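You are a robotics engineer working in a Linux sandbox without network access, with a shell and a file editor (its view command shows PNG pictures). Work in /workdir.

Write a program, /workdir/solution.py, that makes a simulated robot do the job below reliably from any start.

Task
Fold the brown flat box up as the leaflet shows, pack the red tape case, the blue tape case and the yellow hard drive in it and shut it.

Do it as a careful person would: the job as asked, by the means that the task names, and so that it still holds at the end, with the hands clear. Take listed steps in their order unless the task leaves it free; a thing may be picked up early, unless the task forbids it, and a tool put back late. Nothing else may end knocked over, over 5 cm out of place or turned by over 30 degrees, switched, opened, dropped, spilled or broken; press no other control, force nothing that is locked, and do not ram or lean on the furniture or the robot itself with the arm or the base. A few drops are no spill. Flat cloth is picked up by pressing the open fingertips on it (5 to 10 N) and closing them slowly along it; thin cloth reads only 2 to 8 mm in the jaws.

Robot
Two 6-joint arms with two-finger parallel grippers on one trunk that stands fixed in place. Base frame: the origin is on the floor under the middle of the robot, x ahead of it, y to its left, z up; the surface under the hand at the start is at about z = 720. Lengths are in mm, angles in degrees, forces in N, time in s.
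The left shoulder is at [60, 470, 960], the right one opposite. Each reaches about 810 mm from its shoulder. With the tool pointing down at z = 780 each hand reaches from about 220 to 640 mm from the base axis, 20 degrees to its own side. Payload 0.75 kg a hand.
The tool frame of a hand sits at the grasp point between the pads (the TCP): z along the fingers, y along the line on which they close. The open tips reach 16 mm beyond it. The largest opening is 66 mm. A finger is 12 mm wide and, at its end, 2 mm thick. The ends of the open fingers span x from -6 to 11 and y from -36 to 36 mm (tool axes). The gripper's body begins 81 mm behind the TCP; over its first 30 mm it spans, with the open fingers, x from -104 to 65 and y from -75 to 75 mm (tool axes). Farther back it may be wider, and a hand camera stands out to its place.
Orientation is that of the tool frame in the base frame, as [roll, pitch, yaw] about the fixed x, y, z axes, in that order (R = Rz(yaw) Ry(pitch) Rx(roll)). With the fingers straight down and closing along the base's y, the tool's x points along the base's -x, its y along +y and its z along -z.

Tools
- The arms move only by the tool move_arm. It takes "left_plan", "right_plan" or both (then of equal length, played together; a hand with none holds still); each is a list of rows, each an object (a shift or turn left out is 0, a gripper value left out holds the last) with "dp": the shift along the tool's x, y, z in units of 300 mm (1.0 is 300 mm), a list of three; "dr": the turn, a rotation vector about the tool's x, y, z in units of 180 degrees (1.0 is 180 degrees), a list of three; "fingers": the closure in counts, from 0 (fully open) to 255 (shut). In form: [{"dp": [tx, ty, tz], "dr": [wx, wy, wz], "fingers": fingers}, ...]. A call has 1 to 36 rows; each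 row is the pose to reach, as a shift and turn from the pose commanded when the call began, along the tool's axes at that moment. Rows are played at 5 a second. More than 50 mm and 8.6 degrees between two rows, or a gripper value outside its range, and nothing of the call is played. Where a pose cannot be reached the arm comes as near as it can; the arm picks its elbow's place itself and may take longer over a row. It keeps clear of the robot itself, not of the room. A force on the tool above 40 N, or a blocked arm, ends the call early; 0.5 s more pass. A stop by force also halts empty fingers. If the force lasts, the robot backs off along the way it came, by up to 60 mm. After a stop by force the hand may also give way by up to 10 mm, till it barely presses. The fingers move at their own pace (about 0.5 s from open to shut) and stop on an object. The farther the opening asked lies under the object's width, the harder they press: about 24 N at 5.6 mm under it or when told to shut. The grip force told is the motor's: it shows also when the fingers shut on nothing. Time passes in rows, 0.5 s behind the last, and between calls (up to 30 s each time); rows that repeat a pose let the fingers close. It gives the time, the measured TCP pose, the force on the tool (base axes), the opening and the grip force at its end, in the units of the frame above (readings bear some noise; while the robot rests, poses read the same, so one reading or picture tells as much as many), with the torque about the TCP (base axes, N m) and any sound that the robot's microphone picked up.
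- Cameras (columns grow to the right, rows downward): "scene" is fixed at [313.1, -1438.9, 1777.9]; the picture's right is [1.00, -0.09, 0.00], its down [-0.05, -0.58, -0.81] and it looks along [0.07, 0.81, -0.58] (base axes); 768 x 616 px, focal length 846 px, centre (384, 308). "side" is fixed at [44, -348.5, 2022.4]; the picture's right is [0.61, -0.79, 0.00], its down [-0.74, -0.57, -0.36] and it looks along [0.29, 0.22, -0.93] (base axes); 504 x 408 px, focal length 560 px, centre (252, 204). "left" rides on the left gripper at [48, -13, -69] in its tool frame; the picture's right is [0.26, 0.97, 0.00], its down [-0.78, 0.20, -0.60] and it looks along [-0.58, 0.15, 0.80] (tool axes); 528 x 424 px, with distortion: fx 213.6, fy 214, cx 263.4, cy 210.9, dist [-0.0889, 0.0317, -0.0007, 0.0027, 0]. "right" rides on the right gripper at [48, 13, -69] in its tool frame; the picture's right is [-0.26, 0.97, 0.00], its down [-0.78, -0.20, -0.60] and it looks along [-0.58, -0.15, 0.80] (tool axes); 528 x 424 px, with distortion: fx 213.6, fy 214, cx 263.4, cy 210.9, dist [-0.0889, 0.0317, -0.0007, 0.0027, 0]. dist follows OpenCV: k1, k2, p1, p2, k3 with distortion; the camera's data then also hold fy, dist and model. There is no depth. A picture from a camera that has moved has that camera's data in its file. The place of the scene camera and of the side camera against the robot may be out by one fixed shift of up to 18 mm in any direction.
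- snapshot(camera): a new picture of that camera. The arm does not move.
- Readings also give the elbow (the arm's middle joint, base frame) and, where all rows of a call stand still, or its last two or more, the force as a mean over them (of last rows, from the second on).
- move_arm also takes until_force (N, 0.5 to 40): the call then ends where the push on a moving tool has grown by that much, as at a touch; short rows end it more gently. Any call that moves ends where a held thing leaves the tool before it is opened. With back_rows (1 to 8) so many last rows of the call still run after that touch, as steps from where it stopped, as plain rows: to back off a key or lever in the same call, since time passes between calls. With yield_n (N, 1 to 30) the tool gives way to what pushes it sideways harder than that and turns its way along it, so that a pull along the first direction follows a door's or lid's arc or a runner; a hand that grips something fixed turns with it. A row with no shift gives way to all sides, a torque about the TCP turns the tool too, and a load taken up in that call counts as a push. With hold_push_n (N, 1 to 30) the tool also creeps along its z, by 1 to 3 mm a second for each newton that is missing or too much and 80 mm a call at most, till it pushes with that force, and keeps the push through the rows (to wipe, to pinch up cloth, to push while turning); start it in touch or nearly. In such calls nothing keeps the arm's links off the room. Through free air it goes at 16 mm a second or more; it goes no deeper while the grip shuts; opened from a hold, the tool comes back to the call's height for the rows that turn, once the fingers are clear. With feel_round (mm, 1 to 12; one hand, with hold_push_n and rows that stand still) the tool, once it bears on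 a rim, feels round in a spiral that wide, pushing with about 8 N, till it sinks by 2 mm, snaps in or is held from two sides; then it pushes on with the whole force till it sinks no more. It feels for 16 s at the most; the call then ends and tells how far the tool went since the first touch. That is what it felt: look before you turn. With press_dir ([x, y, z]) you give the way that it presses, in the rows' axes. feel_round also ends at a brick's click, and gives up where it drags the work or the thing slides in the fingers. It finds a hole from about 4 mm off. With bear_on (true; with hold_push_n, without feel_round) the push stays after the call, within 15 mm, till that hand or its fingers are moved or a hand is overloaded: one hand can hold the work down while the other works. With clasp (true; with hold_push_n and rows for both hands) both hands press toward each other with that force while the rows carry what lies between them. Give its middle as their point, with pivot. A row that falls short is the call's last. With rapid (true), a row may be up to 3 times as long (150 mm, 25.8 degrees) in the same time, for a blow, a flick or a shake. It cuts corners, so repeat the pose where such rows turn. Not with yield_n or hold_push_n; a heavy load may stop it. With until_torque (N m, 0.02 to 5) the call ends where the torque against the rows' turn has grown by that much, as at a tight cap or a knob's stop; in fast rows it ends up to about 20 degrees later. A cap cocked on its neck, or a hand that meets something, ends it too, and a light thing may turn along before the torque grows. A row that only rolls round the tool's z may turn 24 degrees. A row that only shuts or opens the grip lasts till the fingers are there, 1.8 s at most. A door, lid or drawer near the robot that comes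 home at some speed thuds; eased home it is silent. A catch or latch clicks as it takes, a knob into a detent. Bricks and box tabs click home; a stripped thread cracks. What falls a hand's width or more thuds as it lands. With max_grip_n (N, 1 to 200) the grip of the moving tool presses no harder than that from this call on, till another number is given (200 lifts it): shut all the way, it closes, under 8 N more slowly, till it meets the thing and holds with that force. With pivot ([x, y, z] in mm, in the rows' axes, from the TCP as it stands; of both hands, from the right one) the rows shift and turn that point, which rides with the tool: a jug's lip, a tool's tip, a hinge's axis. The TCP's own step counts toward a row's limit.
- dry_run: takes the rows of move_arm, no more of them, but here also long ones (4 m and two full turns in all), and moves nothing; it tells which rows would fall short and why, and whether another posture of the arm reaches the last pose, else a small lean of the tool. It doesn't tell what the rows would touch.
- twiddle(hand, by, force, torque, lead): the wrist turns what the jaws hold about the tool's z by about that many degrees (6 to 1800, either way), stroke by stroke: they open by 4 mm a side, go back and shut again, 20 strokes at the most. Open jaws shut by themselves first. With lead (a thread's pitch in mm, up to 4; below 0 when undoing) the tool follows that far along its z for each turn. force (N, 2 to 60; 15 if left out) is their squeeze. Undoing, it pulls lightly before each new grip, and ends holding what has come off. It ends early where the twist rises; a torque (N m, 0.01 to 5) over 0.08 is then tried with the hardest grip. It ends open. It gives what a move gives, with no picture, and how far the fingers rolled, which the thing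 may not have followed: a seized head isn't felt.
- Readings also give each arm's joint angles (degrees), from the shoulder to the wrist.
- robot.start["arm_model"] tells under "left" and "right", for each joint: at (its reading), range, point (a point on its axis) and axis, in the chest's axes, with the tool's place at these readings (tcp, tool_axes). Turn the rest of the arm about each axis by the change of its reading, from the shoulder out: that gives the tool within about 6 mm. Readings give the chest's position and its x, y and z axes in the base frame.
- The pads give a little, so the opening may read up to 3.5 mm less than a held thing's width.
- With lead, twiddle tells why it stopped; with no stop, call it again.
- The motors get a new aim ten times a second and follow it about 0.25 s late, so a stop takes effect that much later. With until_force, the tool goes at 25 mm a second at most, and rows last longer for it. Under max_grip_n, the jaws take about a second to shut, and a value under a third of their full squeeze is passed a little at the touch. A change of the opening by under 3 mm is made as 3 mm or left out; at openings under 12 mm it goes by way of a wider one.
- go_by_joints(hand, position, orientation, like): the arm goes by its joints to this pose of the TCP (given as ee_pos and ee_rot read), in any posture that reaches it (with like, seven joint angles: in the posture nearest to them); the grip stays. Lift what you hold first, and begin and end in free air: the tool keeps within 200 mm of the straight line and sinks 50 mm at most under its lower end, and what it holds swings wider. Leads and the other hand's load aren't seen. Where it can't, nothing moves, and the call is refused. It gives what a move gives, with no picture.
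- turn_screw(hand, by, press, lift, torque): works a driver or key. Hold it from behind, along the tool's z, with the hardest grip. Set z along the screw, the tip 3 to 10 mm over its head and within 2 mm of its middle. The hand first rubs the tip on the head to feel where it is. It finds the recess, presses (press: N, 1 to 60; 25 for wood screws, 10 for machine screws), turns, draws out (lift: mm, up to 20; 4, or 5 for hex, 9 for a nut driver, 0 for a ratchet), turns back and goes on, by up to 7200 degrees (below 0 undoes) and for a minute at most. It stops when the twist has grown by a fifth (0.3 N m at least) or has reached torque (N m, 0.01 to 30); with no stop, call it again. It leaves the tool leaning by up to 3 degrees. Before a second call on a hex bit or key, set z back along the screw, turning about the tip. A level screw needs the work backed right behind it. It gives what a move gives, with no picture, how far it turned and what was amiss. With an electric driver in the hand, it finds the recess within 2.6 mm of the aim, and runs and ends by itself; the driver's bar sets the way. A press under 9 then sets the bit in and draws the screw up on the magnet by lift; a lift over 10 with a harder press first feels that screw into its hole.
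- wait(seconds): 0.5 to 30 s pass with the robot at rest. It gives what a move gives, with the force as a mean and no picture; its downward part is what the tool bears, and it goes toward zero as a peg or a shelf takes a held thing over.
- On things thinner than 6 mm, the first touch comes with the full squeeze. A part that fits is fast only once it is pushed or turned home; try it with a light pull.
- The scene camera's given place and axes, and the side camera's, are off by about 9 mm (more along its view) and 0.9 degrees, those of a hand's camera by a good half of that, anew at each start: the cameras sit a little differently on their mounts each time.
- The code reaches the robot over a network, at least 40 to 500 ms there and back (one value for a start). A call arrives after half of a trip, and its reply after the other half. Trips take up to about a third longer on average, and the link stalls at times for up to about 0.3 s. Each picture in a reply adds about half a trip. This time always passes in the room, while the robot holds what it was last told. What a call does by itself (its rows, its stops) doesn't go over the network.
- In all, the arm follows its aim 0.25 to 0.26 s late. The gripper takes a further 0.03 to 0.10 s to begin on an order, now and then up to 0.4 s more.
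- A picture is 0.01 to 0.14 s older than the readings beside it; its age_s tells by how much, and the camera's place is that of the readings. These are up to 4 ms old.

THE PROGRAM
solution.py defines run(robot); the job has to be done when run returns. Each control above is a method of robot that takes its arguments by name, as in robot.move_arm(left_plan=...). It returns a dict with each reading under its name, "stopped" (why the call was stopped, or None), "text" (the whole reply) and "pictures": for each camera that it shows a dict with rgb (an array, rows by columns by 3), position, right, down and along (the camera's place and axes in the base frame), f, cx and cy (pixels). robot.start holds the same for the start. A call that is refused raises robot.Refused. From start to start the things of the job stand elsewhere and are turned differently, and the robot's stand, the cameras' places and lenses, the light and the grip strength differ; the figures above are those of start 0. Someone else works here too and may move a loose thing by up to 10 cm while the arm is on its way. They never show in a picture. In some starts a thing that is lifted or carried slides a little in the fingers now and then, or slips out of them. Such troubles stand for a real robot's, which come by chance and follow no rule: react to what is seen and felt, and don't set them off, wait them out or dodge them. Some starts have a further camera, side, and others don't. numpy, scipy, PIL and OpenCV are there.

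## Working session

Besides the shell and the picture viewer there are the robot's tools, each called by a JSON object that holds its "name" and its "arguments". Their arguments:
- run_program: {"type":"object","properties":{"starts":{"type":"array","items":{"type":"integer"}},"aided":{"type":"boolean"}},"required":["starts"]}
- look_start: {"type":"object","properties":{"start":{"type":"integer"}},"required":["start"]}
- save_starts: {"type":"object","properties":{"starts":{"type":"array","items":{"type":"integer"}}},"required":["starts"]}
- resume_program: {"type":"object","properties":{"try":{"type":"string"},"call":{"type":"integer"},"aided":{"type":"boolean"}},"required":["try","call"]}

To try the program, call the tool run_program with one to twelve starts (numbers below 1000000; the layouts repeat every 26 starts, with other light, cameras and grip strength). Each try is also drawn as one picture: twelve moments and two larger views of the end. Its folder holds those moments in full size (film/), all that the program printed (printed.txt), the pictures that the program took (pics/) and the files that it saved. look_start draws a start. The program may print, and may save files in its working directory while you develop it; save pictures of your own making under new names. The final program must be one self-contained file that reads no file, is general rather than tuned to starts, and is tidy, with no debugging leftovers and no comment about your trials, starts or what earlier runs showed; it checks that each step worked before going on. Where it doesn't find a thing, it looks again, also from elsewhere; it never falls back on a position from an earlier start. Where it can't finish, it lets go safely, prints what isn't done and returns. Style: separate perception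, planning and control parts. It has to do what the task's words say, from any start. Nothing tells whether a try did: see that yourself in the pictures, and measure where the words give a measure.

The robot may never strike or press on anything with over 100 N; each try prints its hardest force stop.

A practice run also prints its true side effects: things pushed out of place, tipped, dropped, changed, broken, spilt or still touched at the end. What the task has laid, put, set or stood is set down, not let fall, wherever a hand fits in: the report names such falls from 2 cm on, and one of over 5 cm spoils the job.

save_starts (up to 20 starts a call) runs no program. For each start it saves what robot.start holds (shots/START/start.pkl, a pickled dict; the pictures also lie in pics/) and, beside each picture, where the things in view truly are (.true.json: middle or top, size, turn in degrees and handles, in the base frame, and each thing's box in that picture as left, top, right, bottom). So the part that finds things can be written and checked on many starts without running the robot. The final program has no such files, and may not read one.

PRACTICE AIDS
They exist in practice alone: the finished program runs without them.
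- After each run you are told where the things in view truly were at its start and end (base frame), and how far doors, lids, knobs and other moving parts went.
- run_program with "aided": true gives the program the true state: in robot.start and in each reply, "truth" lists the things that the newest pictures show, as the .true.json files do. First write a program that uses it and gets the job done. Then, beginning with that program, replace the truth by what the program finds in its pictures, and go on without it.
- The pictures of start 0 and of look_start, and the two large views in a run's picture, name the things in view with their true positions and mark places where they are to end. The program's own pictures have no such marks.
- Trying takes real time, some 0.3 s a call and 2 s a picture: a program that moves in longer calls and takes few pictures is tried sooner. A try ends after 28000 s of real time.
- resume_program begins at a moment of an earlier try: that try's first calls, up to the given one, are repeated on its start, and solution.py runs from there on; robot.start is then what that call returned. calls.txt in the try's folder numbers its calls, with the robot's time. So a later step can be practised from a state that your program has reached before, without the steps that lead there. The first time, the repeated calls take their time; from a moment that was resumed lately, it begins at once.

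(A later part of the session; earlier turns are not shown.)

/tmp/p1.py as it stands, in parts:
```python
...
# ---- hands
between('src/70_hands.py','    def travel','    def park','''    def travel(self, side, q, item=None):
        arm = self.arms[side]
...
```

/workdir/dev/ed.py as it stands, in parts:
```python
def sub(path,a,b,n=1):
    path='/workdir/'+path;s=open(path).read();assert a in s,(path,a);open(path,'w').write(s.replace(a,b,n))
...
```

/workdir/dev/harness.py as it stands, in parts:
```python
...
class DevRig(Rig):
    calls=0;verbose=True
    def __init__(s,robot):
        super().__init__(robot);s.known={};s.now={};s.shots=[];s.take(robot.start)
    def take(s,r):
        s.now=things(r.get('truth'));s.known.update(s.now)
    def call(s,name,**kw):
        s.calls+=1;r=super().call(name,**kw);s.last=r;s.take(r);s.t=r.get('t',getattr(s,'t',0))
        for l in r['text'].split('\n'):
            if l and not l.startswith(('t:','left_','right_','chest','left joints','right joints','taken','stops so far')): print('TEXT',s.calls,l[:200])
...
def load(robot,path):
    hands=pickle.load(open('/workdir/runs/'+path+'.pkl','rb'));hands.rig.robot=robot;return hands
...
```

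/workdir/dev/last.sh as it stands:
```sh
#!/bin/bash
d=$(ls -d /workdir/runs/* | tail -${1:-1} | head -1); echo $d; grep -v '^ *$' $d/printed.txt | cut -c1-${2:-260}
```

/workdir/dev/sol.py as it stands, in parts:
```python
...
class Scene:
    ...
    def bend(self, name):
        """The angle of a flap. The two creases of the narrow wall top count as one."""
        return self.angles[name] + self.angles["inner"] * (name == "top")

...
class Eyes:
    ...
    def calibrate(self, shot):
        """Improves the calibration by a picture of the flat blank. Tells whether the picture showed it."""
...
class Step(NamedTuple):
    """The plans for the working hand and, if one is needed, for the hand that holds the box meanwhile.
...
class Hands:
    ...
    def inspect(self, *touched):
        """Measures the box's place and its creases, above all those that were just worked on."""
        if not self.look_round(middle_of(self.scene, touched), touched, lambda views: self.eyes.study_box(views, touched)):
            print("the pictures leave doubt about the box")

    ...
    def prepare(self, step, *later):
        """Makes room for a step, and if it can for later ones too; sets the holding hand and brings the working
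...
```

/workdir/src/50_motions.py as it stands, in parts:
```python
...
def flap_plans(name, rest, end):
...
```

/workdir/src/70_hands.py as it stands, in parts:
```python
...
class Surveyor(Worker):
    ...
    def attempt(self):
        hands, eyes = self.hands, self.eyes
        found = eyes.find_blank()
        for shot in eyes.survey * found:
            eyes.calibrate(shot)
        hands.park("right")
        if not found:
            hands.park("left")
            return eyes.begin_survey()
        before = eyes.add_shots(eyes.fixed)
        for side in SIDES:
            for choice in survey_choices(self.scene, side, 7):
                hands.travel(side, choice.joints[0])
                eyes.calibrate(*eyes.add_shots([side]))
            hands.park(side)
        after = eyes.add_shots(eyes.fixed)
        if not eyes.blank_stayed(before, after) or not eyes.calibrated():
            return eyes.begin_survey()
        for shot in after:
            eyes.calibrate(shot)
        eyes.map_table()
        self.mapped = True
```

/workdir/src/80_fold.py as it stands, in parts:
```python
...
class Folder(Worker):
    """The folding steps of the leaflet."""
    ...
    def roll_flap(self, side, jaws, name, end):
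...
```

```bash
cd /workdir; cat src/50_motions.py
```

```text
# ======================================================================================================
# Planning: the motions of the hands, in the frame of the thing they work on
# ======================================================================================================

NO_PUSH = np.zeros(3)
HOVER = 55.0


class Key(NamedTuple):
    """A moment of a motion: the tool's pose, its opening, and the force that the tip at tool y = 'at' exerts."""
    pose: np.ndarray
    gap: float
    push: np.ndarray = NO_PUSH
    at: float = 0.0

    def moved(self, T):
        return self._replace(pose=T @ self.pose, push=T[:3, :3] @ self.push)

    def above(self, height):
        return self._replace(pose=raised(self.pose, height), push=NO_PUSH)

    def pressing(self, force):
        return self._replace(push=-UP * force)

    def toward(self, other, t):
        return Key(blend(self.pose, other.pose, t), *(a + (b - a) * t for a, b in zip(self[1:], other[1:])))


def backed_off(key, distance):
    return Key(key.pose @ pose([0, 0, -distance]), key.gap)


class Plan(NamedTuple):
    """One way to do a step: the hand, the keys it passes (the first is where it hovers), what made them, and
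    the panels that it must not touch."""
    side: str
    keys: list
    cost: float = 0.0
    style: object = None
    avoid: tuple = ()


class Jaws(NamedTuple):
    """Open jaws across a crease. Points are (out, up) from the crease; a positive tilt leans the hand inward."""
    crease: np.ndarray
    flip: int
    lean: float

    def inner_at(self, point, tilt, gap, push=(0, 0)):
        across = np.array([cos(tilt), 0, sin(tilt)])
        middle = np.array([point[0], 0, point[1] + 6 * abs(sin(self.lean))]) + across * gap / 2
        R = axes([sin(tilt), 0, -cos(tilt)], across * self.flip) @ ry(self.lean * self.flip)
        return Key(tips_at(middle, R), gap, np.array([push[0], 0.0, push[1]]), -self.flip * gap / 2).moved(self.crease)

    def outer_at(self, point, tilt, gap, push=(0, 0)):
        return self.inner_at(np.subtract(point, gap * heading(tilt)), tilt, gap, push)._replace(at=self.flip * gap / 2)

    def between(self, inner, outer, press=0.0):
        span = np.subtract(outer, inner)
        return self.inner_at(inner, atan2(span[1], span[0]), np.linalg.norm(span), (0, -press))


def jaw_styles(crease, alongs, leans=(0, 15, -15)):
    """The ways to set jaws across a crease, each with its cost; the first place along it is the best."""
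    for along, flip, lean in itertools.product(alongs, (1, -1), leans):
        yield Jaws(crease_frame(crease, along), flip, lean), abs(along - alongs[0]) / 15 + abs(lean) / 3


def on_flap(radius, angle):
    """A point of a flap's outer face."""
    return np.array([0, CARD / 2]) + radius * heading(angle) + CARD / 2 * heading(angle - 90)


# ---- one flap, one hand: the inner fingertip holds the box down and the outer one turns the flap

PRESS = 19.0
FLAT = 10.0         # up to this angle a flap's edge has to be pinched at the very tip
MOST_TILT = 49.0
FLAP_PLACES = {"side": (0, 30, -30), "wing": (205,), "tuck": (0, 40, -40), "top": (0, 20, -20)}


def flap_start(jaws, length, rest):
    """Jaws round a flap: one tip inside the crease, the other at the table beyond the flap's edge."""
    outer = on_flap(length, rest)[0] + 5
    return jaws.between((max(outer - (62 if rest <= FLAT else 64), -length), CARD), (outer, 0 if rest <= FLAT else 2))


def flap_roll(jaws, length, rest, gap, end):
    """The hand rolls about the inner tip and closes, so that the flap's edge keeps its place on the outer finger.

    'gap' is the opening at which that finger meets the edge. Gives the keys of the roll by the flap's angle.
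    """
    inner = np.array([on_flap(length, rest)[0] - gap, CARD])
    first, end = length * sin(rest) - 2 * (rest > FLAT), min(end, 56 if rest <= FLAT else 180)
    keys, tilt = {}, 0.0
    for angle in np.linspace(rest, end, int((end - rest) / 5) + 2):
        span = on_flap(length, angle) - inner
        depth = np.interp(angle, [rest, rest + 50], [first, min(first, -0.75 * inner[0], 0.35 * length)])
        sticking = atan2(span[1], span[0]) - np.degrees(np.arcsin(min(depth / np.linalg.norm(span), 1)))
        if sticking > MOST_TILT and angle < 98:
            break
        tilt = min(max(sticking, tilt), MOST_TILT) if keys else sticking
        gap, normal = span @ heading(tilt) - 0.078 * (span @ heading(tilt + 90)), heading(angle - 90)
        if angle - tilt > 80:
            gap = max(gap, (on_flap(0, angle) - inner) @ normal / (heading(tilt) @ normal))
        keys[angle] = jaws.inner_at(inner, tilt, gap, (0, -PRESS))
    return keys


def flap_release(jaws, tool, gap):
    """From a tool pose and opening, the jaws open and right themselves while the inner tip holds the box.

    A fingertip that is lifted off at a steep slant takes the card along.
    """
    inner, outer = apply(inv(jaws.crease) @ tool, TIP + np.outer([-1, 1], [0, jaws.flip * max(gap, 1) / 2, 0]))
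    tilt, steps = atan2(*(outer - inner)[[2, 0]]), np.linspace(0, 1, int(OPEN - gap) // 7 + 3)
    return [jaws.inner_at((inner[0], CARD), np.interp(t, [0.4, 1], [tilt, min(tilt, 28)]), gap + (OPEN - gap) * t, (0, -13))
            for t in steps]


def flap_plans(name, rest, end):
    length = flap_length(name)
    for jaws, cost in jaw_styles(name, FLAP_PLACES[name.split()[-1]]):
        start = flap_start(jaws, length, rest)
        roll = list(flap_roll(jaws, length, rest, start.gap - 5, end).values())
        free = flap_release(jaws, roll[-1].pose, roll[-1].gap)[-1]
        keys = [start.above(HOVER), start, *roll[::-5][::-1], free.above(HOVER)]
        yield from (Plan(side, keys, cost, jaws) for side in SIDES)


# ---- shut fingers as a stick: to hold the box down, to drag it, to shut the lid

def stick_styles(tilts, spins=(0, 90, 180, 270), bearings=range(0, 360, 45)):
    """Orientations of a shut hand that leans by a tilt toward a bearing, each with its cost."""
    for tilt in tilts:
        for bearing, spin in itertools.product(bearings if tilt else (0, 45), spins):
            yield rz(bearing) @ ry(tilt) @ DOWN @ rz(spin), tilt / 10


def stick_on(point, R):
    """A shut hand whose tip just touches this point of a level face."""
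    return Key(tips_at(np.asarray(point, float) + UP * 6 * abs(R[2, 0]), R), 0.0)


HOLD = 13.0


def hold_plans(places, sides=SIDES):
    """A stick on the box's floor; the first place is the best."""
    for place in places:
        rank = np.linalg.norm(np.subtract(place, places[0])) / 25
        for R, cost in stick_styles((0, 22, 38)):
            key = stick_on([*place, CARD], R)
            yield from (Plan(side, [key.above(HOVER + 15), key], cost + rank, None, WALLS) for side in sides)


# ---- an ear: jaws astride it turn with it. They push it low down, or the side wall would tip and jam it

EAR_GAP, EAR_END = 26.0, 128.0


def ear_way(name, style, angles):
    across, along = -1 if "left" in name else 1, -1 if "front" in name else 1
    (lean, flip), keys = style, []
    outward = lambda angle: np.array([across * cos(angle), along * sin(angle), 0])
    for angle in angles:
        R = lean @ axes(-UP, flip * outward(min(angle, 15 + 0.66 * angle)))
        gap = np.interp(angle, [60, 100], [EAR_GAP, max(14, 44 * np.hypot(*lean[:2, 2]))])
        outer = np.array([101.5 * across, 73.2 * along, 9 + 6 * abs(R[2, 0])]) + 43 * outward(angle + 90) + 1.5 * outward(angle)
        keys.append(Key(tips_at(outer - flip * R[:, 1] * gap / 2, R), gap))
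    return keys


def ear_plans(name, rest):
    across, along = -1 if "left" in name else 1, -1 if "front" in name else 1
    for tilt, slant, flip in itertools.product((0, 15, 26, 35), (0, -15, -30, 12), (1, -1)):
        lean = from_rotvec(tilt * np.cross(UP, [across * sin(slant), along * cos(slant), 0]))
        keys = ear_way(name, (lean, flip), np.linspace(rest - 8, EAR_END, 5))
        for side in SIDES if tilt or not slant else ():
            yield Plan(side, [keys[0].above(HOVER + 10), *keys, keys[2].above(HOVER + 10)], tilt / 10 + abs(slant) / 20, (lean, flip))


# ---- a back ear has to stand square, or the back wall catches under it. A stick bends it on, once the sides are fast

SQUARE_END = 169.0


def ear_squaring(name, R, angles):
    across = -1 if "left" in name else 1
    outward = lambda angle: np.array([across * cos(angle), sin(angle), 0])
    skin = (np.vstack([FINGER_SKIN, FINGER_SKIN * [1, -1, 1]]) - TIP) @ R.T
    skin = skin[skin[:, 2] < 19]
    return [Key(tips_at([101.5 * across, 73.2, 24] + 38 * outward(angle + 90)
                        + (CARD / 2 - (skin @ outward(angle)).min()) * outward(angle), R), 0.0) for angle in angles]


def ear_squaring_plans(name, rest):
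    for R, cost in stick_styles((0, 20, 35)):
        keys = ear_squaring(name, R, np.linspace(rest - 16, SQUARE_END - 12, 4))
        keys = [keys[0].above(HOVER), *keys, keys[1].above(HOVER)]
        yield from (Plan(side, keys, cost, R, (PANELS[name].parent,)) for side in SIDES)


# ---- the front: wall, wall top and inner wall roll over the ears

FRONT_LEANS = (0, 12, -12, 24, -24, 34, -34)


def on_inner_wall(bend, radius):
    """A point of the inner wall's outer face while the front wall stands; 'bend' is that of both upper creases."""
    return (np.array([0, CARD / 2 + 42.9]) + 6.9 * heading(90 + min(bend, 90))
            + radius * heading(90 + bend) + CARD / 2 * heading(bend))


def front_lift(jaws, top):
    """Jaws that hold the raised inner wall draw the front wall up from the table."""
    keys = []
    for angle in np.linspace(0, 60, 7):
        slope = max(top, 42) + angle * 0.8
        middle = np.array([0, CARD / 2]) + 42.9 * heading(angle) + 25 * heading(slope)
        keys.append(jaws.inner_at(middle - 15 * heading(slope - 90), slope - 90, 30.0, min(angle, 8) * heading(angle + 90)))
    return keys


def front_lift_plans(top):
    for jaws, cost in jaw_styles("front", (0, 20, -20), FRONT_LEANS):
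        keys = front_lift(jaws, top)
        yield Plan("left", [backed_off(keys[0], 60), keys[0], keys[3], keys[-1], backed_off(keys[3], 50)], cost, jaws)


BACKING = 24.0      # the height at which a fingertip backs the standing front wall


def front_raise(jaws, rest):
    """Jaws that lean outward take the bent front between them, and the lower tip raises the wall."""
    tilt = np.interp(rest, [20, 50], [-32, -40])
    under = on_flap(41, rest) + 9 * heading(tilt)
    under[1] = max(under[1], 3.0)
    keys = [jaws.outer_at(under + back * heading(90 + tilt), tilt, OPEN) for back in (75, 20, 0)]
    for t in np.linspace(0, 1, 7):
        angle, radius = rest + (90 - rest) * t, np.interp(t, [0.3, 1], [33, BACKING])
        push = min(0.3 + 3 * t, 1) * 240 / radius * heading(angle + 90) - 4 * t * heading(angle)
        keys.append(jaws.outer_at(on_flap(radius, angle), tilt + (-52 - tilt) * t, OPEN, push))
    return keys


ROLL_PUSHES = {60: (-10, -3), 80: (-8, -7), 100: (-6, -10), 120: (-5, -12), 140: (-4, -12)}


def front_roll(jaws):
    """The inner tip rolls the inner wall over, while the outer one backs the front wall."""
    keys = []
    for bend, (out, up) in ROLL_PUSHES.items():
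        key = jaws.between(on_inner_wall(bend, 27), (CARD / 2, np.interp(bend, [80, 140], [BACKING, BACKING - 3])))
        keys.append(key._replace(push=jaws.crease[:3, :3] @ [out, 0, up], at=0.0))
    return keys


class Squeeze(NamedTuple):
    """The jaws take the rolled front at its foot, and draw the tabs over the floor into their slots."""
    down: list
    shut: list
    rock: list
    seat: list

    @classmethod
    def of(cls, jaws):
        def key(middle, gap, push, tilt=0):
            return jaws.inner_at(np.subtract(middle, gap / 2 * heading(tilt)), tilt, gap, push)._replace(at=0.0)
        return cls([key((-14, 13), 33, (0, -6)), key((-16, 4), 37, (0, -4))],
                   [key((-8, 4), 20, (6, 0)), key((-5, 5), 0, (14, 0))],
                   [key((-4, 6), 0, (14, 0), -9), key((-4, 6), 0, (14, 0), 2)],
                   [key((-4, 3), 0, (4, -11), 3)])


def front_plans(rest):
    for jaws, cost in jaw_styles("front", (0,), FRONT_LEANS):
        squeeze = Squeeze.of(jaws)
        keys = front_raise(jaws, rest)[::3] + front_roll(jaws)[::2] + squeeze.down[1:] + squeeze.seat
        yield Plan("left", keys + [keys[-1].above(HOVER)], cost, jaws)


# ---- the back wall and the lid

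def lid_lift(style, angles):
    """Fingertips that pinch a wing carry the lid round the back wall's crease; the wing turns between them."""
    (across, flip, least), frame, keys = style[:3], crease_frame("back"), []
    for angle in angles:
        pinch, slope = np.array([0, CARD / 2]) + 125 * heading(angle) + 17 * heading(angle + 90), max(least, angle + 50)
        push = (3 * heading(angle) + 2.5 * heading(angle + 90)) * min(angle / 10, 1)
        R = axes([-cos(slope), 0, -sin(slope)], [0, flip, 0])
        keys.append(Key(tips_at([pinch[0], -96 * across, pinch[1]], R), 28.0, np.array([push[0], 0, push[1]])).moved(frame))
    return keys


def lid_lift_plans(rest):
    for style in itertools.product((1, -1), (1, -1), (90, 72, 108), (90, 80, 70)):
        keys = lid_lift(style, np.linspace(rest, style[3], 4))
        keys = [backed_off(keys[0], HOVER), *keys, backed_off(keys[2], 45)]
        yield from (Plan(side, keys, abs(style[2] - 90) / 15 + (90 - style[3]) / 3, style) for side in SIDES)


def on_lid(turn, radius):
    """A point of the lid's outer face; 'turn' is the bend of the back wall's crease and the lid's together."""
    return (np.array([0, CARD / 2]) + 43.1 * heading(min(turn, 90)) + radius * heading(turn)
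            + CARD / 2 * heading(turn - 90))


AJAR = 160.0        # here the wings are in, and the tuck flap can still pass over the front wall
LID_MOMENT = 320.0  # N mm


def lid_sweep(jaws, turns):
    """One fingertip takes the lid over, and slides toward its crease; the other comes to stand behind the back wall."""
    keys, tilt = [], -36
    for turn in turns:
        radius = np.interp(turn, [95, 130], [105, 45])
        gap = np.interp(turn, [105, 135], [0, (CARD / 2 + 1 - on_lid(AJAR, 45)[0]) / cos(tilt)])
        keys.append(jaws.inner_at(on_lid(turn, radius), tilt, gap, LID_MOMENT / radius * heading(turn + 90)))
    return keys


def lid_sweep_plans(rest):
    for jaws, cost in jaw_styles("back", (0,)):
        keys = lid_sweep(jaws, np.linspace(rest - 22, AJAR, 6))
        yield Plan("right", [backed_off(keys[0], 110), *keys, backed_off(keys[-1], 50)], cost, jaws)


def turn_under(jaws, tool, gap):
    """How far the lid is turned while it bears on the inner fingertip of these jaws."""
    out, _, up = apply(inv(jaws.crease) @ tool, TIP - [0, jaws.flip * gap / 2, 0])
    return atan2(up - WALL - CARD / 2, out) % 360


TUCK_TILT, TUCK_RADIUS, TUCK_IN, TUCKED = -40.0, 22.0, 103.0, 169.0


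def lid_corner(turn):
    """The tuck flap's crease, seen from the front wall's."""
    return np.array([-153.0, WALL]) + 143 * heading(180 - turn)


def on_tuck(jaws, turn, bend, spare=0.0, push=(0, 0)):
    """Jaws round the lid's corner: the outer tip is on the tuck flap, the inner one on the lid or 'spare' from it."""
    along, normal = 180 - turn - bend, heading(270 - turn)
    point = TUCK_RADIUS * heading(along) + CARD / 2 * heading(along + 90)
    gap = (TUCK_RADIUS + CARD / 2) / -(heading(TUCK_TILT) @ normal) + spare
    return jaws.outer_at(lid_corner(turn) + point, TUCK_TILT, gap, push)._replace(at=0.0)


def on_shut_lid(jaws):
    return jaws.inner_at((-26, WALL + CARD / 2), -30, 0)


def stop_plans(tuck):
    """A shut hand that bears on the front wall's top, so that the box can neither tip nor slide. It can also tuck
    the flap in and press the lid home."""
    for jaws, cost in jaw_styles("front", (0,), FRONT_LEANS[:5]):
        key = jaws.inner_at((-2, WALL + CARD / 2), TUCK_TILT, 0)
        keys = [backed_off(key, 70), on_tuck(jaws, AJAR, tuck - 30, 16), on_tuck(jaws, TUCKED, TUCK_IN), on_shut_lid(jaws)]
        yield Plan("left", [key.above(HOVER), *keys, key], cost, jaws)


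def lid_press_plans():
    for R, cost in stick_styles((0, 20, 35)):
        key = stick_on([0, -48, WALL + CARD / 2], R)
        yield from (Plan(side, [key.above(HOVER + 25), key], cost) for side in SIDES)


# ---- packing: the tape cases go in with room for the fingers, and are pushed apart for the drive

SLOTS = (50.0, -50.0)       # where the tape cases are set down, along the box's x
PACKED_Y = 3.0
SPREAD = 55.0


def item_grips():
    """The ways to take an item across its width, in its own frame, each with its cost."""
    for lean, spin in itertools.product((0, 14, -14, 26, -26, 36, -36), (0, 180)):
        yield tips_at([0, 0, 8], ry(lean) @ DOWN @ rz(spin)), abs(lean) / 8


def carrying_way(start, goal, turn):
    """The poses of an item from where it lies to where it is to lie. It goes no higher than it must."""
    a, b = np.array([*start[:3, 3], place_of(start)[2]]), np.array([*goal[:3, 3], place_of(start)[2] + turn])
    near = max(1 - 150 / np.linalg.norm(b[:2] - a[:2]), 0)
    stops = [(0, 0, a[2]), (0, 0, a[2] + 26), (near / 2, 0.4, TABLE + 46), (near, 0.8, TABLE + 60), (1, 1, TABLE + 60),
             (1, 1, b[2])]
    return [lying([*(a + (b - a) * t)[:2], a[3] + turn * u], z) for t, u, z in stops]


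def carry_plans(scene, name, goal):
    """Plans in the box's frame that take an item to a goal, which it may reach either way round."""
    start = inv(scene.box) @ scene.items[name]
    least = wrap(place_of(goal)[2] - place_of(start)[2], 180)
    for (grip, cost), turn in itertools.product(item_grips(), (least, least - 180 * np.sign(least))):
        way = [inv(scene.box) @ T @ grip for T in carrying_way(scene.items[name], scene.box @ goal, turn)]
        keys = [Key(raised(way[0], HOVER), OPEN), *(Key(T, 60.0) for T in way), Key(raised(way[-1], HOVER + 10), 60.0)]
        yield from (Plan(side, keys, cost + abs(turn) / 60, (grip, turn), ("lid", "tuck")) for side in SIDES)


def spread_plans():
    for grip, cost in item_grips():
        key = Key(lying([0, PACKED_Y, 90], CARD) @ grip, SPREAD)
        yield from (Plan(side, [key.above(HOVER + 10), key], cost, None, ("lid", "tuck")) for side in SIDES)


# ---- a standing wall as a handle

def wall_grip(jaws, angle):
    return jaws.outer_at(on_flap(24, angle) + 11 * heading(angle - 90), angle - 90, 25)


def wall_grip_plans(scene):
    for name in ("right side", "left side"):
        if scene.angles[name] > 65:
            for jaws, cost in jaw_styles(name, (0, 35, -35), (0, 20, -20)):
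                key = wall_grip(jaws, scene.angles[name])
                yield from (Plan(side, [key.above(HOVER), key], cost) for side in SIDES)


# ---- looking: the fingers hide the lower half of a hand's picture

CAMERA = np.array([48.0, 0.0, -70.0])
SIGHT = unit([-0.3, 0, 1])


def look_plans(target, distances=(250, 200)):
    """Open hands whose cameras look at a point. The style of each is the camera's place."""
    for (R, cost), distance in itertools.product(stick_styles((0, 20, 38)), distances):
        eye = np.asarray(target, float) - R @ SIGHT * distance
        key = Key(pose(eye - R @ CAMERA, R), OPEN)
        yield from (Plan(side, [key], cost / 4 + (distances[0] - distance) / 25, eye, tuple(PANELS)) for side in SIDES)
```

```bash
cd /workdir/dev; cat > /tmp/e1.py <<'E'
from ed import *
sub('src/70_hands.py','''        for shot in eyes.survey * found:
            eyes.calibrate(shot)
''','''        for shot in eyes.survey if found else ():
            eyes.calibrate(shot)
''')
E
PYTHONPATH=.:$PYTHONPATH python3 /tmp/e1.py; sed -i 's/    calls=0;verbose=True/    calls=0;verbose=True;t=0/' harness.py; python3 build.py; cat ../solution.py; cat pv.py; cat dry.py | head -70; cat p1.py
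```

```text
import sys; sys.path.insert(0,'/workdir/dev')
from harness import *
@guard
def run(robot):
    chain_of(setup(robot),0,2)
"""perception dev helpers"""
from harness import *
from layouts import layout
class FakeRobot:
    def __init__(s,start): s.start=start
def start_eyes(n):
    d=pickle.load(open(f'/workdir/shots/{n}/start.pkl','rb'));rig=Rig(FakeRobot(d));return Eyes(rig,Scene(),d)
def rgb_of(shot,view):
    p=shot.picture;lens=lambda fx,fy:np.array([[fx,0,view.centre[0]],[0,fy,view.centre[1]],[0,0,1]])
    im=cv2.undistort(p['rgb'],lens(p['f'],p.get('fy',p['f'])),np.array(p.get('dist',np.zeros(5))),None,lens(view.focal,view.focal)).astype('f4')
    im[...,1]+=35*(1-view.known);return np.clip(im,0,255).astype('u1')
def dots(im,uv,col,z=1,r=1):
    for u in uv:
        if abs(u).max()<5000: cv2.circle(im,tuple(int(v) for v in ((u+.5)*z-.5)*16),r*16,col,-1,cv2.LINE_AA,4)
def block(im,view,b,col,z=1):
    c=b.corners
    for i,j in itertools.combinations(range(8),2):
        if bin(i^j).count('1')==1:
            P=np.linspace(c[i],c[j],30);P=P[apply(inv(view.camera),P)[:,2]>10];dots(im,view.project(P),col,z)
def sheet(tiles,cols,size=None,path='/workdir/viz/m.png'):
    size=size or tiles[0].shape[1::-1];t=[cv2.resize(x,size,interpolation=cv2.INTER_AREA) for x in tiles];t+=[t[0]*0]*(-len(t)%cols)
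    cv2.imwrite(path,np.vstack([np.hstack(t[i:i+cols]) for i in range(0,len(t),cols)])[...,::-1])
def label(im,t): cv2.putText(im,str(t),(4,22),0,.7,(0,255,255),2);return im
"""kinematic dry run of the whole job on the 26 layouts"""
from pv import *
import os,multiprocessing as mp,io,contextlib
def scene_of(n):
    f='/workdir/shots/%d/scene.pkl'%n
    if not os.path.exists(f):
        E=start_eyes(n);E.find_blank();T=layout(n);b=T['brown flat box'];B=lying([*b['centre'][:2],b['yaw']])
        for s in E.survey: E.calibrate(s)
        D=B@inv(E.scene.box);cam=E.calibration.camera;E.calibration.camera=lambda k,q:D@cam(k,q);E.scene.box=B
        E.survey=[s for s in E.survey if s.name!='left'];E.map_table();S=E.scene
        C=S.bystanders['clutter'];w=T.get('small work board') or T['blue tape case'];W=Block(lying([*w['centre'][:2],w['yaw']],726),np.array([71,131,6.]))
        ij=np.indices(C.room.shape).transpose(1,2,0)*C.PITCH+C.corner;P=np.dstack([ij,np.full(C.room.shape,726)])
        taken=(W.distance(P)<0)|((C.room==0)&(apply(inv(B),P)[...,1]>250)&(P[...,0]>330))
        S.bystanders['clutter']=Clutter(C.corner,cv2.distanceTransform(1-taken.astype('u1'),cv2.DIST_L2,5)*C.PITCH)
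        for k in ITEM_SIZES:
            if k in T: S.items[k]=lying([*T[k]['centre'][:2],T[k]['yaw']],732)
        pickle.dump(S,open(f,'wb'))
    return pickle.load(open(f,'rb'))
class Ideal:
    class Refused(Exception): pass
    def __init__(s,n):
        s.q={k:joints_for(k,PARK[k]) for k in SIDES};s.cmd={k:PARK[k] for k in SIDES};s.gap={k:66. for k in SIDES};s.t=0;s.start=s.reply();s.thing=lambda:0
    def reply(s):
        r={'stopped':None,'text':'','t':s.t}
        for k in SIDES:
            q=s.q[k]+droop(k,s.q[k])[0];T=tool_pose(k,q);r.update({k+'_ee_pos':T[:3,3],k+'_ee_rot':Rotation.from_matrix(T[:3,:3]).as_euler('xyz',degrees=True),k+'_joint angles':np.insert(q,2,0),k+'_contact_force':[0,0,0],k+'_finger_gap':s.gap[k]})
        return r
    def move_arm(s,left_plan=None,right_plan=None,**kw):
        for k,rows in (('left',left_plan),('right',right_plan)):
            T0=s.cmd[k]
            for r in rows or ():
                s.cmd[k]=T0@pose(np.array(r['dp'])*300,from_rotvec(np.array(r['dr'])*180));q=joints_for(k,s.cmd[k],s.q[k])
                if q is None or (q<JOINT_RANGE[:,0]-1).any() or (q>JOINT_RANGE[:,1]+1.5).any(): print('  command out of range',k,q)
                else: s.q[k]=q
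                s.gap[k]=66*(1-r['fingers']/255)
                if s.gap[k]<1:
                    f=sys._getframe()
                    while f:
                        if f.f_code.co_name=='lift_flat_flap': s.gap[k]=f.f_locals['length']+12
                        if f.f_code.co_name=='bring' and 'arm' in f.f_locals: s.gap[k]=f.f_locals['width']
                        f=f.f_back
        s.t+=.2*len(left_plan or right_plan)+.8;return s.reply()
    def go_by_joints(s,hand,position,orientation,like):
        s.q[hand]=np.delete(like,2);s.cmd[hand]=tool_pose(hand,s.q[hand]);s.t+=2.5;return s.reply()
    def wait(s,seconds): s.t+=seconds;return s.reply()
class Blind:
    def __init__(s,scene): s.scene=scene
    def views_of(s,p): return []
    def check_box(s,v): return True
    def study_box(s,v,touched):
        A=s.scene.angles
        for n in touched:
            if A[n]>80 and n.endswith(('side','wing')): A[n]=94
            if n=='top' and 55<A[n]<80: A[n]=70
            if n=='back' and 25<A[n]<60: A[n]=28
        return True
    def place_item(s,name,v):
        S=s.scene;p=apply(inv(S.box),S.items[name][:3,3])
        if (np.abs(p[:2])<[100,75]).all():
            if name not in S.packed: S.packed.append(name)
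            elif 'tape' in name: S.items[name]=S.box@lying([60*np.sign(p[0]),3,90],3)
        return True
class Told(Hands):
    def slide_box(s,side,key,way,press):
        print('  slide',side[0],(place_of(s.scene.box)%[1e9,1e9,360]-[0,1e9*(place_of(s.scene.box)[1]<0),0]).round(),'by',wrap(way[-1]-place_of(s.scene.box),1e4).round(),end='');super().slide_box(side,key,way,press)
def dry(n,first=1,last=9,S=None,verbose=False):
    out=io.StringIO();t=time.time()
    with contextlib.redirect_stdout(sys.stdout if verbose else out):
        S=S or scene_of(n);R=Ideal(n);hands=Told(Rig(R),Blind(S),S);ok=True
        for what,step in list(job(hands).items())[first:last]:
from pv import *
tiles=[]
for n in map(int,sys.argv[1:]):
    t=time.time();E=start_eyes(n);ok=E.find_blank();S=E.scene;T=layout(n);b=T['brown flat box'];t1=time.time()-t
    err=place_of(S.box)-[*b['centre'][:2],b['yaw']];err[2]=wrap(err[2]);res=[]
    for shot in E.survey:
        seen,f=E.sight_blank(shot);res.append('%s %d/%d %s'%(shot.name[:2],f.found,f.sought,int(E.calibrate(shot))))
    t2=time.time()-t;E.map_table()
    e2=place_of(S.box)-[*b['centre'][:2],b['yaw']];e2[2]=wrap(e2[2])
    it=[np.r_[S.items[k][:3,3]+[0,0,8]-T[k]['centre'],wrap(place_of(S.items[k])[2]-T[k]['yaw'],180)].round() if k in S.items and k in T else None for k in ITEM_SIZES]
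    print(n,ok,err.round(),e2.round(),*res,*it,'%.0f %.0f %.0fs'%(t1,t2,time.time()-t),flush=True)
    for shot in E.survey:
        v=E.view(shot);im=rgb_of(shot,v);sh=BoxShape();P=sh.poses(sh.numbers(S));dots(im,sh.edges(P,v).drawn(v,P)[0],(255,0,255))
        for k,bl in S.obstacles().items():
            if k!='clutter': block(im,v,bl,(0,255,255))
        C=S.bystanders['clutter'];ij=np.argwhere((C.room>0)&(C.room<3));dots(im,v.project(np.c_[C.corner+ij*C.PITCH,np.full(len(ij),726)]),(255,255,0),r=1)
        tiles.append(label(im,n))
sheet(tiles[::4],6,(320,256))
```

{"name": "run_program", "arguments": {"starts": [0], "aided": true}}

```text
start 0: the program ran to its end; ended at 510 s after 285 calls; force stops 1, the hardest at 40 N; side effects: none; picture: runs/048_start0/film.png
truly, at the start (base frame, mm): brown flat box middle [446.0, -185.0, 721.0], turned 179.0 degrees; red tape case middle [406.0, 112.0, 740.0], turned 160.0 degrees; brown flat box inside top [446.0, -187.0, 723.0], turned 179.0 degrees; blue tape case middle [435.0, 192.0, 740.0], turned 160.0 degrees; yellow hard drive middle [465.0, 272.0, 740.0], turned 160.0 degrees; small work board middle [435.0, 192.0, 726.0], turned 160.0 degrees; brown flat box inner wall middle [447.0, -38.0, 721.0], turned to 0.0 degrees (shut 90.0, open 0.0); brown flat box wall top middle [447.0, -62.0, 721.0], turned to -0.0 degrees (shut 90.0, open 0.0); brown flat box right side middle [322.0, -184.0, 721.0], turned to 0.0 degrees (shut 90.0, open 0.0); brown flat box front wall middle [447.0, -87.0, 721.0], turned to -0.0 degrees (shut 90.0, open 0.0); brown flat box right front ear middle [324.0, -84.0, 721.0], turned to -0.0 degrees (shut 90.0, open 0.0); brown flat box right back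 ear middle [322.0, -282.0, 721.0], turned to 0.0 degrees (shut 90.0, open 0.0); brown flat box back wall middle [445.0, -284.0, 721.0], turned to -0.0 degrees (shut 90.0, open 0.0); brown flat box left front ear middle [570.0, -86.0, 721.0], turned to -0.0 degrees (shut 90.0, open 0.0); brown flat box right lid wing middle [330.0, -378.0, 721.0], turned to 0.0 degrees (shut 90.0, open 0.0); brown flat box left side middle [569.0, -187.0, 721.0], turned to 0.0 degrees (shut 90.0, open 0.0)
truly, at the end (base frame, mm): brown flat box middle [399.0, -174.0, 722.0], turned -176.0 degrees; red tape case middle [406.0, 112.0, 740.0], turned 160.0 degrees; brown flat box inside top [399.0, -175.0, 723.0], turned -176.0 degrees; blue tape case middle [435.0, 192.0, 740.0], turned 160.0 degrees; yellow hard drive middle [465.0, 272.0, 740.0], turned 160.0 degrees; brown flat box left side middle [498.0, -167.0, 743.0], turned to 94.4 degrees (shut 90.0, open 0.0); brown flat box left back ear middle [520.0, -257.0, 744.0], turned to -41.4 degrees (shut 90.0, open 0.0); brown flat box back wall middle [405.0, -272.0, 722.0], turned to -0.0 degrees (shut 90.0, open 0.0); brown flat box left front ear middle [510.0, -72.0, 744.0], turned to -41.4 degrees (shut 90.0, open 0.0); brown flat box right side middle [299.0, -180.0, 743.0], turned to 94.8 degrees (shut 90.0, open 0.0); brown flat box front wall middle [392.0, -76.0, 722.0], turned to 0.2 degrees (shut 90.0, open 0.0); brown flat box right back ear middle [288.0, -272.0, 744.0], turned to -44.6 degrees (shut 90.0, open 0.0); brown flat box wall top middle [390.0, -51.0, 722.0], turned to -0.0 degrees (shut 90.0, open 0.0); brown flat box lid middle [412.0, -364.0, 722.0], turned to -0.0 degrees (shut 90.0, open 0.0);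 brown flat box inner wall middle [389.0, -26.0, 722.0], turned to -0.0 degrees (shut 90.0, open 0.0); brown flat box right front ear middle [274.0, -89.0, 744.0], turned to -44.5 degrees (shut 90.0, open 0.0)
truly, parts that move: brown flat box inner wall turns from 90 (shut) to 0 (open) degrees: 0 at the start, 0 to 0 on the way, -0 at the end; brown flat box wall top turns from 90 (shut) to 0 (open) degrees: -0 at the start, -0 to -0 on the way, -0 at the end; brown flat box right side turns from 90 (shut) to 0 (open) degrees: 0 at the start, 0 to 160.7 on the way, 94.8 at the end; brown flat box front wall turns from 90 (shut) to 0 (open) degrees: -0 at the start, -0 to 0.5 on the way, 0.2 at the end; brown flat box right front ear turns from 90 (shut) to 0 (open) degrees: -0 at the start, -78.9 to 0.6 on the way, -44.5 at the end; brown flat box right back ear turns from 90 (shut) to 0 (open) degrees: 0 at the start, -78.9 to 0.6 on the way, -44.6 at the end; brown flat box back wall turns from 90 (shut) to 0 (open) degrees: -0 at the start, -0 to 0.2 on the way, -0 at the end; brown flat box left front ear turns from 90 (shut) to 0 (open) degrees: -0 at the start, -74.2 to 0.4 on the way, -41.4 at the end
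```

```bash
cd /workdir; dev/last.sh 1 220; cat /tmp/dry.txt | cut -c1-60
```

```text
/workdir/runs/048_start0
39 item red [  43. -297.   12.  -19.]
survey [2, 8, 7, 2] greys {'sc': array([5., 1.]), 'ri': array([4., 1.]), 'le': array([7., 4.]), 'si': array([3., 4.])} offsets [ 0.2 -0.4  0.5 -0.4 -0.3  0.3] [ 0.2  0.   0.1 -0.3 -0.   0.1]
box err [0. 0. 0.] items [0. 0. 0. 0.] [0. 0. 0. 0.] [0. 0. 0. 0.]
== done look round cpu 22 saved s0 at call 39 t 78.1
55 t110 look rs box [426, -184] -180.0 
71 t142 look rs box [414, -184] -179.0 
TEXT 82 stopped in row 3 (right hand): the force on the tool passed its limit at 40 N (the readings are from after the stop); the commanded pose is now the measured one
fold the right side up: a move ended early: stopped in row 3 (right hand): the force on the tool passed its limit at 40 N (the readings are from after the stop); the commanded pose is now the measured one
88 t172 look box [406, -183] -178.0 
107 t205 look rs box [396, -182] -177.0 
122 t225 look box [406, -180] -178.0 
137 t253 look rs box [397, -178] -176.0 
152 t272 look box [407, -176] -177.0 
168 t302 look rs box [400, -173] -176.0 rs=6
186 t332 look rs box [399, -173] -176.0 rs=25
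202 t356 look rs box [401, -171] -176.0 rs=51
218 t389 look rs box [402, -170] -175.0 rs=95 rfe=-45 rbe=-45
236 t422 look ls box [404, -171] -176.0 ls=6
253 t451 look ls box [401, -172] -176.0 ls=25
268 t473 look ls box [400, -173] -176.0 ls=45
285 t508 look ls box [399, -174] -176.0 ls=94 lfe=-41 lbe=-41
== done fold the sides up cpu 7 saved s1 at call 285 t 507.7
 4 FAIL sim 8 cpu 4 up:fold the right side up: no hand can g
 6 ok sim 870 cpu 34 in:  slide r [ 424. -176.  171.] by [-7
 7 ok sim 929 cpu 33 up:  slide r [421. -81. 185.] by [-30. 
 8 ok sim 935 cpu 66 up:  slide r [ 436. -120.  182.] by [-1
 9 ok sim 951 cpu 74 up:  slide r [393. -20. 189.] by [-15. 
10 ok sim 856 cpu 20 wall:  slide r [387. -98. 166.] by [-45
11 ok sim 893 cpu 28 in:  slide r [ 408. -121.  155.] by [-3
12 ok sim 913 cpu 31 in:  slide r [ 413. -152.  176.] by [-4
13 FAIL sim 754 cpu 125 in:  slide r [ 412. -171.  188.] by 
14 ok sim 981 cpu 59 in:  slide r [ 393. -243.  150.] by [-6
15 FAIL sim 384 cpu 208 up:  slide r [ 462. -174.  189.] by 
16 ok sim 921 cpu 37 up:  slide r [389. -70. 173.] by [ 15. 
18 ok sim 903 cpu 46 in:  slide r [ 466. -215.  164.] by [-4
19 FAIL sim 706 cpu 123 in:  slide r [ 453. -264.  191.] by 
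20 ok sim 893 cpu 35 up:  slide r [392. -31. 181.] by [-15. 
21 ok sim 953 cpu 61 up:  slide r [ 445. -101.  184.] by [-4
22 ok sim 883 cpu 31 up:  slide r [ 449. -130.  187.] by [-6
23 ok sim 935 cpu 37 in:  slide r [ 393. -164.  167.] by [-3
24 ok sim 891 cpu 32 in:  slide r [ 382. -123.  151.] by [-1
```

```bash
cd /workdir; sed -n 38,90p runs/048_start0/calls.txt | cut -c1-150; cat > solution.py <<'E'
import sys; sys.path.insert(0,'/workdir/dev')
from harness import *
@guard
def run(robot):
    hands=load(robot,'048_start0/s0');hands.rig.verbose=45;F=Folder(hands);S=hands.scene
    for i in range(2):
        plan=hands.prepare(Step(list(flap_plans('right side',S.bend('right side'),160))))
        print(plan.side,plan.style.flip,plan.style.lean,plan.style.crease[:3,3],hands.arms[plan.side].q)
        F.roll_flap(plan.side,plan.style,'right side',160);hands.inspect('right side')
E
```

```text
38 79.3 s snapshot
39 79.9 s snapshot
40 82.4 s go_by_joints
41 84.5 s go_by_joints
42 85.0 s snapshot
43 85.6 s snapshot
44 86.3 s snapshot
45 88.2 s move_arm
46 90.0 s move_arm
47 95.9 s move_arm
48 98.7 s move_arm
49 101.4 s move_arm
50 105.0 s move_arm
51 107.5 s move_arm
52 110.5 s go_by_joints
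53 111.0 s snapshot
54 111.6 s snapshot
55 112.2 s snapshot
56 115.2 s go_by_joints
57 115.6 s snapshot
58 116.3 s snapshot
59 116.9 s snapshot
60 119.0 s move_arm
61 120.1 s move_arm
62 121.8 s move_arm
63 127.8 s move_arm
64 130.0 s move_arm
65 133.2 s move_arm
66 136.3 s move_arm
67 138.9 s move_arm
68 142.0 s go_by_joints
69 142.4 s snapshot
70 143.1 s snapshot
71 143.8 s snapshot
72 146.8 s go_by_joints
73 147.3 s snapshot
74 147.8 s snapshot
75 148.4 s snapshot
76 150.4 s move_arm
77 151.5 s move_arm
78 153.2 s move_arm
79 159.2 s move_arm
80 161.5 s move_arm
81 164.2 s move_arm
82 165.7 s move_arm
83 168.3 s move_arm
84 169.9 s go_by_joints
85 172.1 s move_arm
86 172.5 s snapshot
87 173.1 s snapshot
88 173.7 s snapshot
89 175.6 s go_by_joints
90 176.1 s snapshot
```

{"name": "resume_program", "arguments": {"try": "048_start0", "call": 39, "aided": true}}

```text
start 0: the program ran to its end; ended at 145 s after 34 calls; force stops 0; side effects: none; picture: runs/049_start0/film.png
truly, at the start (base frame, mm): brown flat box middle [446.0, -185.0, 721.0], turned 179.0 degrees; red tape case middle [406.0, 112.0, 740.0], turned 160.0 degrees; brown flat box inside top [446.0, -187.0, 723.0], turned 179.0 degrees; blue tape case middle [435.0, 192.0, 740.0], turned 160.0 degrees; yellow hard drive middle [465.0, 272.0, 740.0], turned 160.0 degrees; small work board middle [435.0, 192.0, 726.0], turned 160.0 degrees; brown flat box inner wall middle [447.0, -38.0, 721.0], turned to 0.0 degrees (shut 90.0, open 0.0); brown flat box wall top middle [447.0, -62.0, 721.0], turned to -0.0 degrees (shut 90.0, open 0.0); brown flat box right side middle [322.0, -184.0, 721.0], turned to 0.0 degrees (shut 90.0, open 0.0); brown flat box front wall middle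 [447.0, -87.0, 721.0], turned to -0.0 degrees (shut 90.0, open 0.0); brown flat box right front ear middle [324.0, -84.0, 721.0], turned to -0.0 degrees (shut 90.0, open 0.0); brown flat box right back ear middle [322.0, -282.0, 721.0], turned to 0.0 degrees (shut 90.0, open 0.0); brown flat box back wall middle [445.0, -284.0, 721.0], turned to -0.0 degrees (shut 90.0, open 0.0); brown flat box left front ear middle [570.0, -86.0, 721.0], turned to -0.0 degrees (shut 90.0, open 0.0); brown flat box right lid wing middle [330.0, -378.0, 721.0], turned to 0.0 degrees (shut 90.0, open 0.0); brown flat box left side middle [569.0, -187.0, 721.0], turned to 0.0 degrees (shut 90.0, open 0.0)
truly, at the end (base frame, mm): brown flat box middle [429.0, -181.0, 721.0], turned -179.0 degrees; red tape case middle [406.0, 112.0, 740.0], turned 160.0 degrees; brown flat box inside top [429.0, -182.0, 723.0], turned -179.0 degrees; blue tape case middle [435.0, 192.0, 740.0], turned 160.0 degrees; yellow hard drive middle [465.0, 272.0, 740.0], turned 160.0 degrees; brown flat box right side middle [306.0, -183.0, 723.0], turned to 3.2 degrees (shut 90.0, open 0.0); brown flat box right back ear middle [308.0, -280.0, 723.0], turned to 0.5 degrees (shut 90.0, open 0.0); brown flat box right front ear middle [305.0, -82.0, 723.0], turned to 0.4 degrees (shut 90.0, open 0.0); brown flat box right lid wing middle [319.0, -376.0, 722.0], turned to 0.1 degrees (shut 90.0, open 0.0); brown flat box front wall middle [428.0, -83.0, 722.0], turned to 0.4 degrees (shut 90.0, open 0.0); brown flat box back wall middle [431.0, -279.0, 722.0], turned to 0.0 degrees (shut 90.0, open 0.0); brown flat box wall top middle [427.0, -58.0, 722.0], turned to -0.0 degrees (shut 90.0, open 0.0); brown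 flat box inner wall middle [427.0, -33.0, 722.0], turned to -0.0 degrees (shut 90.0, open 0.0); brown flat box lid middle [432.0, -372.0, 722.0], turned to -0.0 degrees (shut 90.0, open 0.0); brown flat box left side middle [552.0, -179.0, 722.0], turned to 0.2 degrees (shut 90.0, open 0.0); brown flat box left back ear middle [553.0, -277.0, 722.0], turned to 0.3 degrees (shut 90.0, open 0.0)
truly, parts that move: brown flat box inner wall turns from 90 (shut) to 0 (open) degrees: 0 at the start, 0 to 0 on the way, -0 at the end; brown flat box wall top turns from 90 (shut) to 0 (open) degrees: -0 at the start, -0 to -0 on the way, -0 at the end; brown flat box right side turns from 90 (shut) to 0 (open) degrees: 0 at the start, 0 to 14.1 on the way, 3.2 at the end; brown flat box front wall turns from 90 (shut) to 0 (open) degrees: -0 at the start, -0 to 0.4 on the way, 0.4 at the end; brown flat box right front ear turns from 90 (shut) to 0 (open) degrees: -0 at the start, -0 to 0.4 on the way, 0.4 at the end; brown flat box right back ear turns from 90 (shut) to 0 (open) degrees: 0 at the start, 0 to 0.5 on the way, 0.5 at the end; brown flat box back wall turns from 90 (shut) to 0 (open) degrees: -0 at the start, -0 to 0.1 on the way, 0 at the end; brown flat box left front ear turns from 90 (shut) to 0 (open) degrees: -0 at the start, -0 to 0.3 on the way, 0.3 at the end
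```

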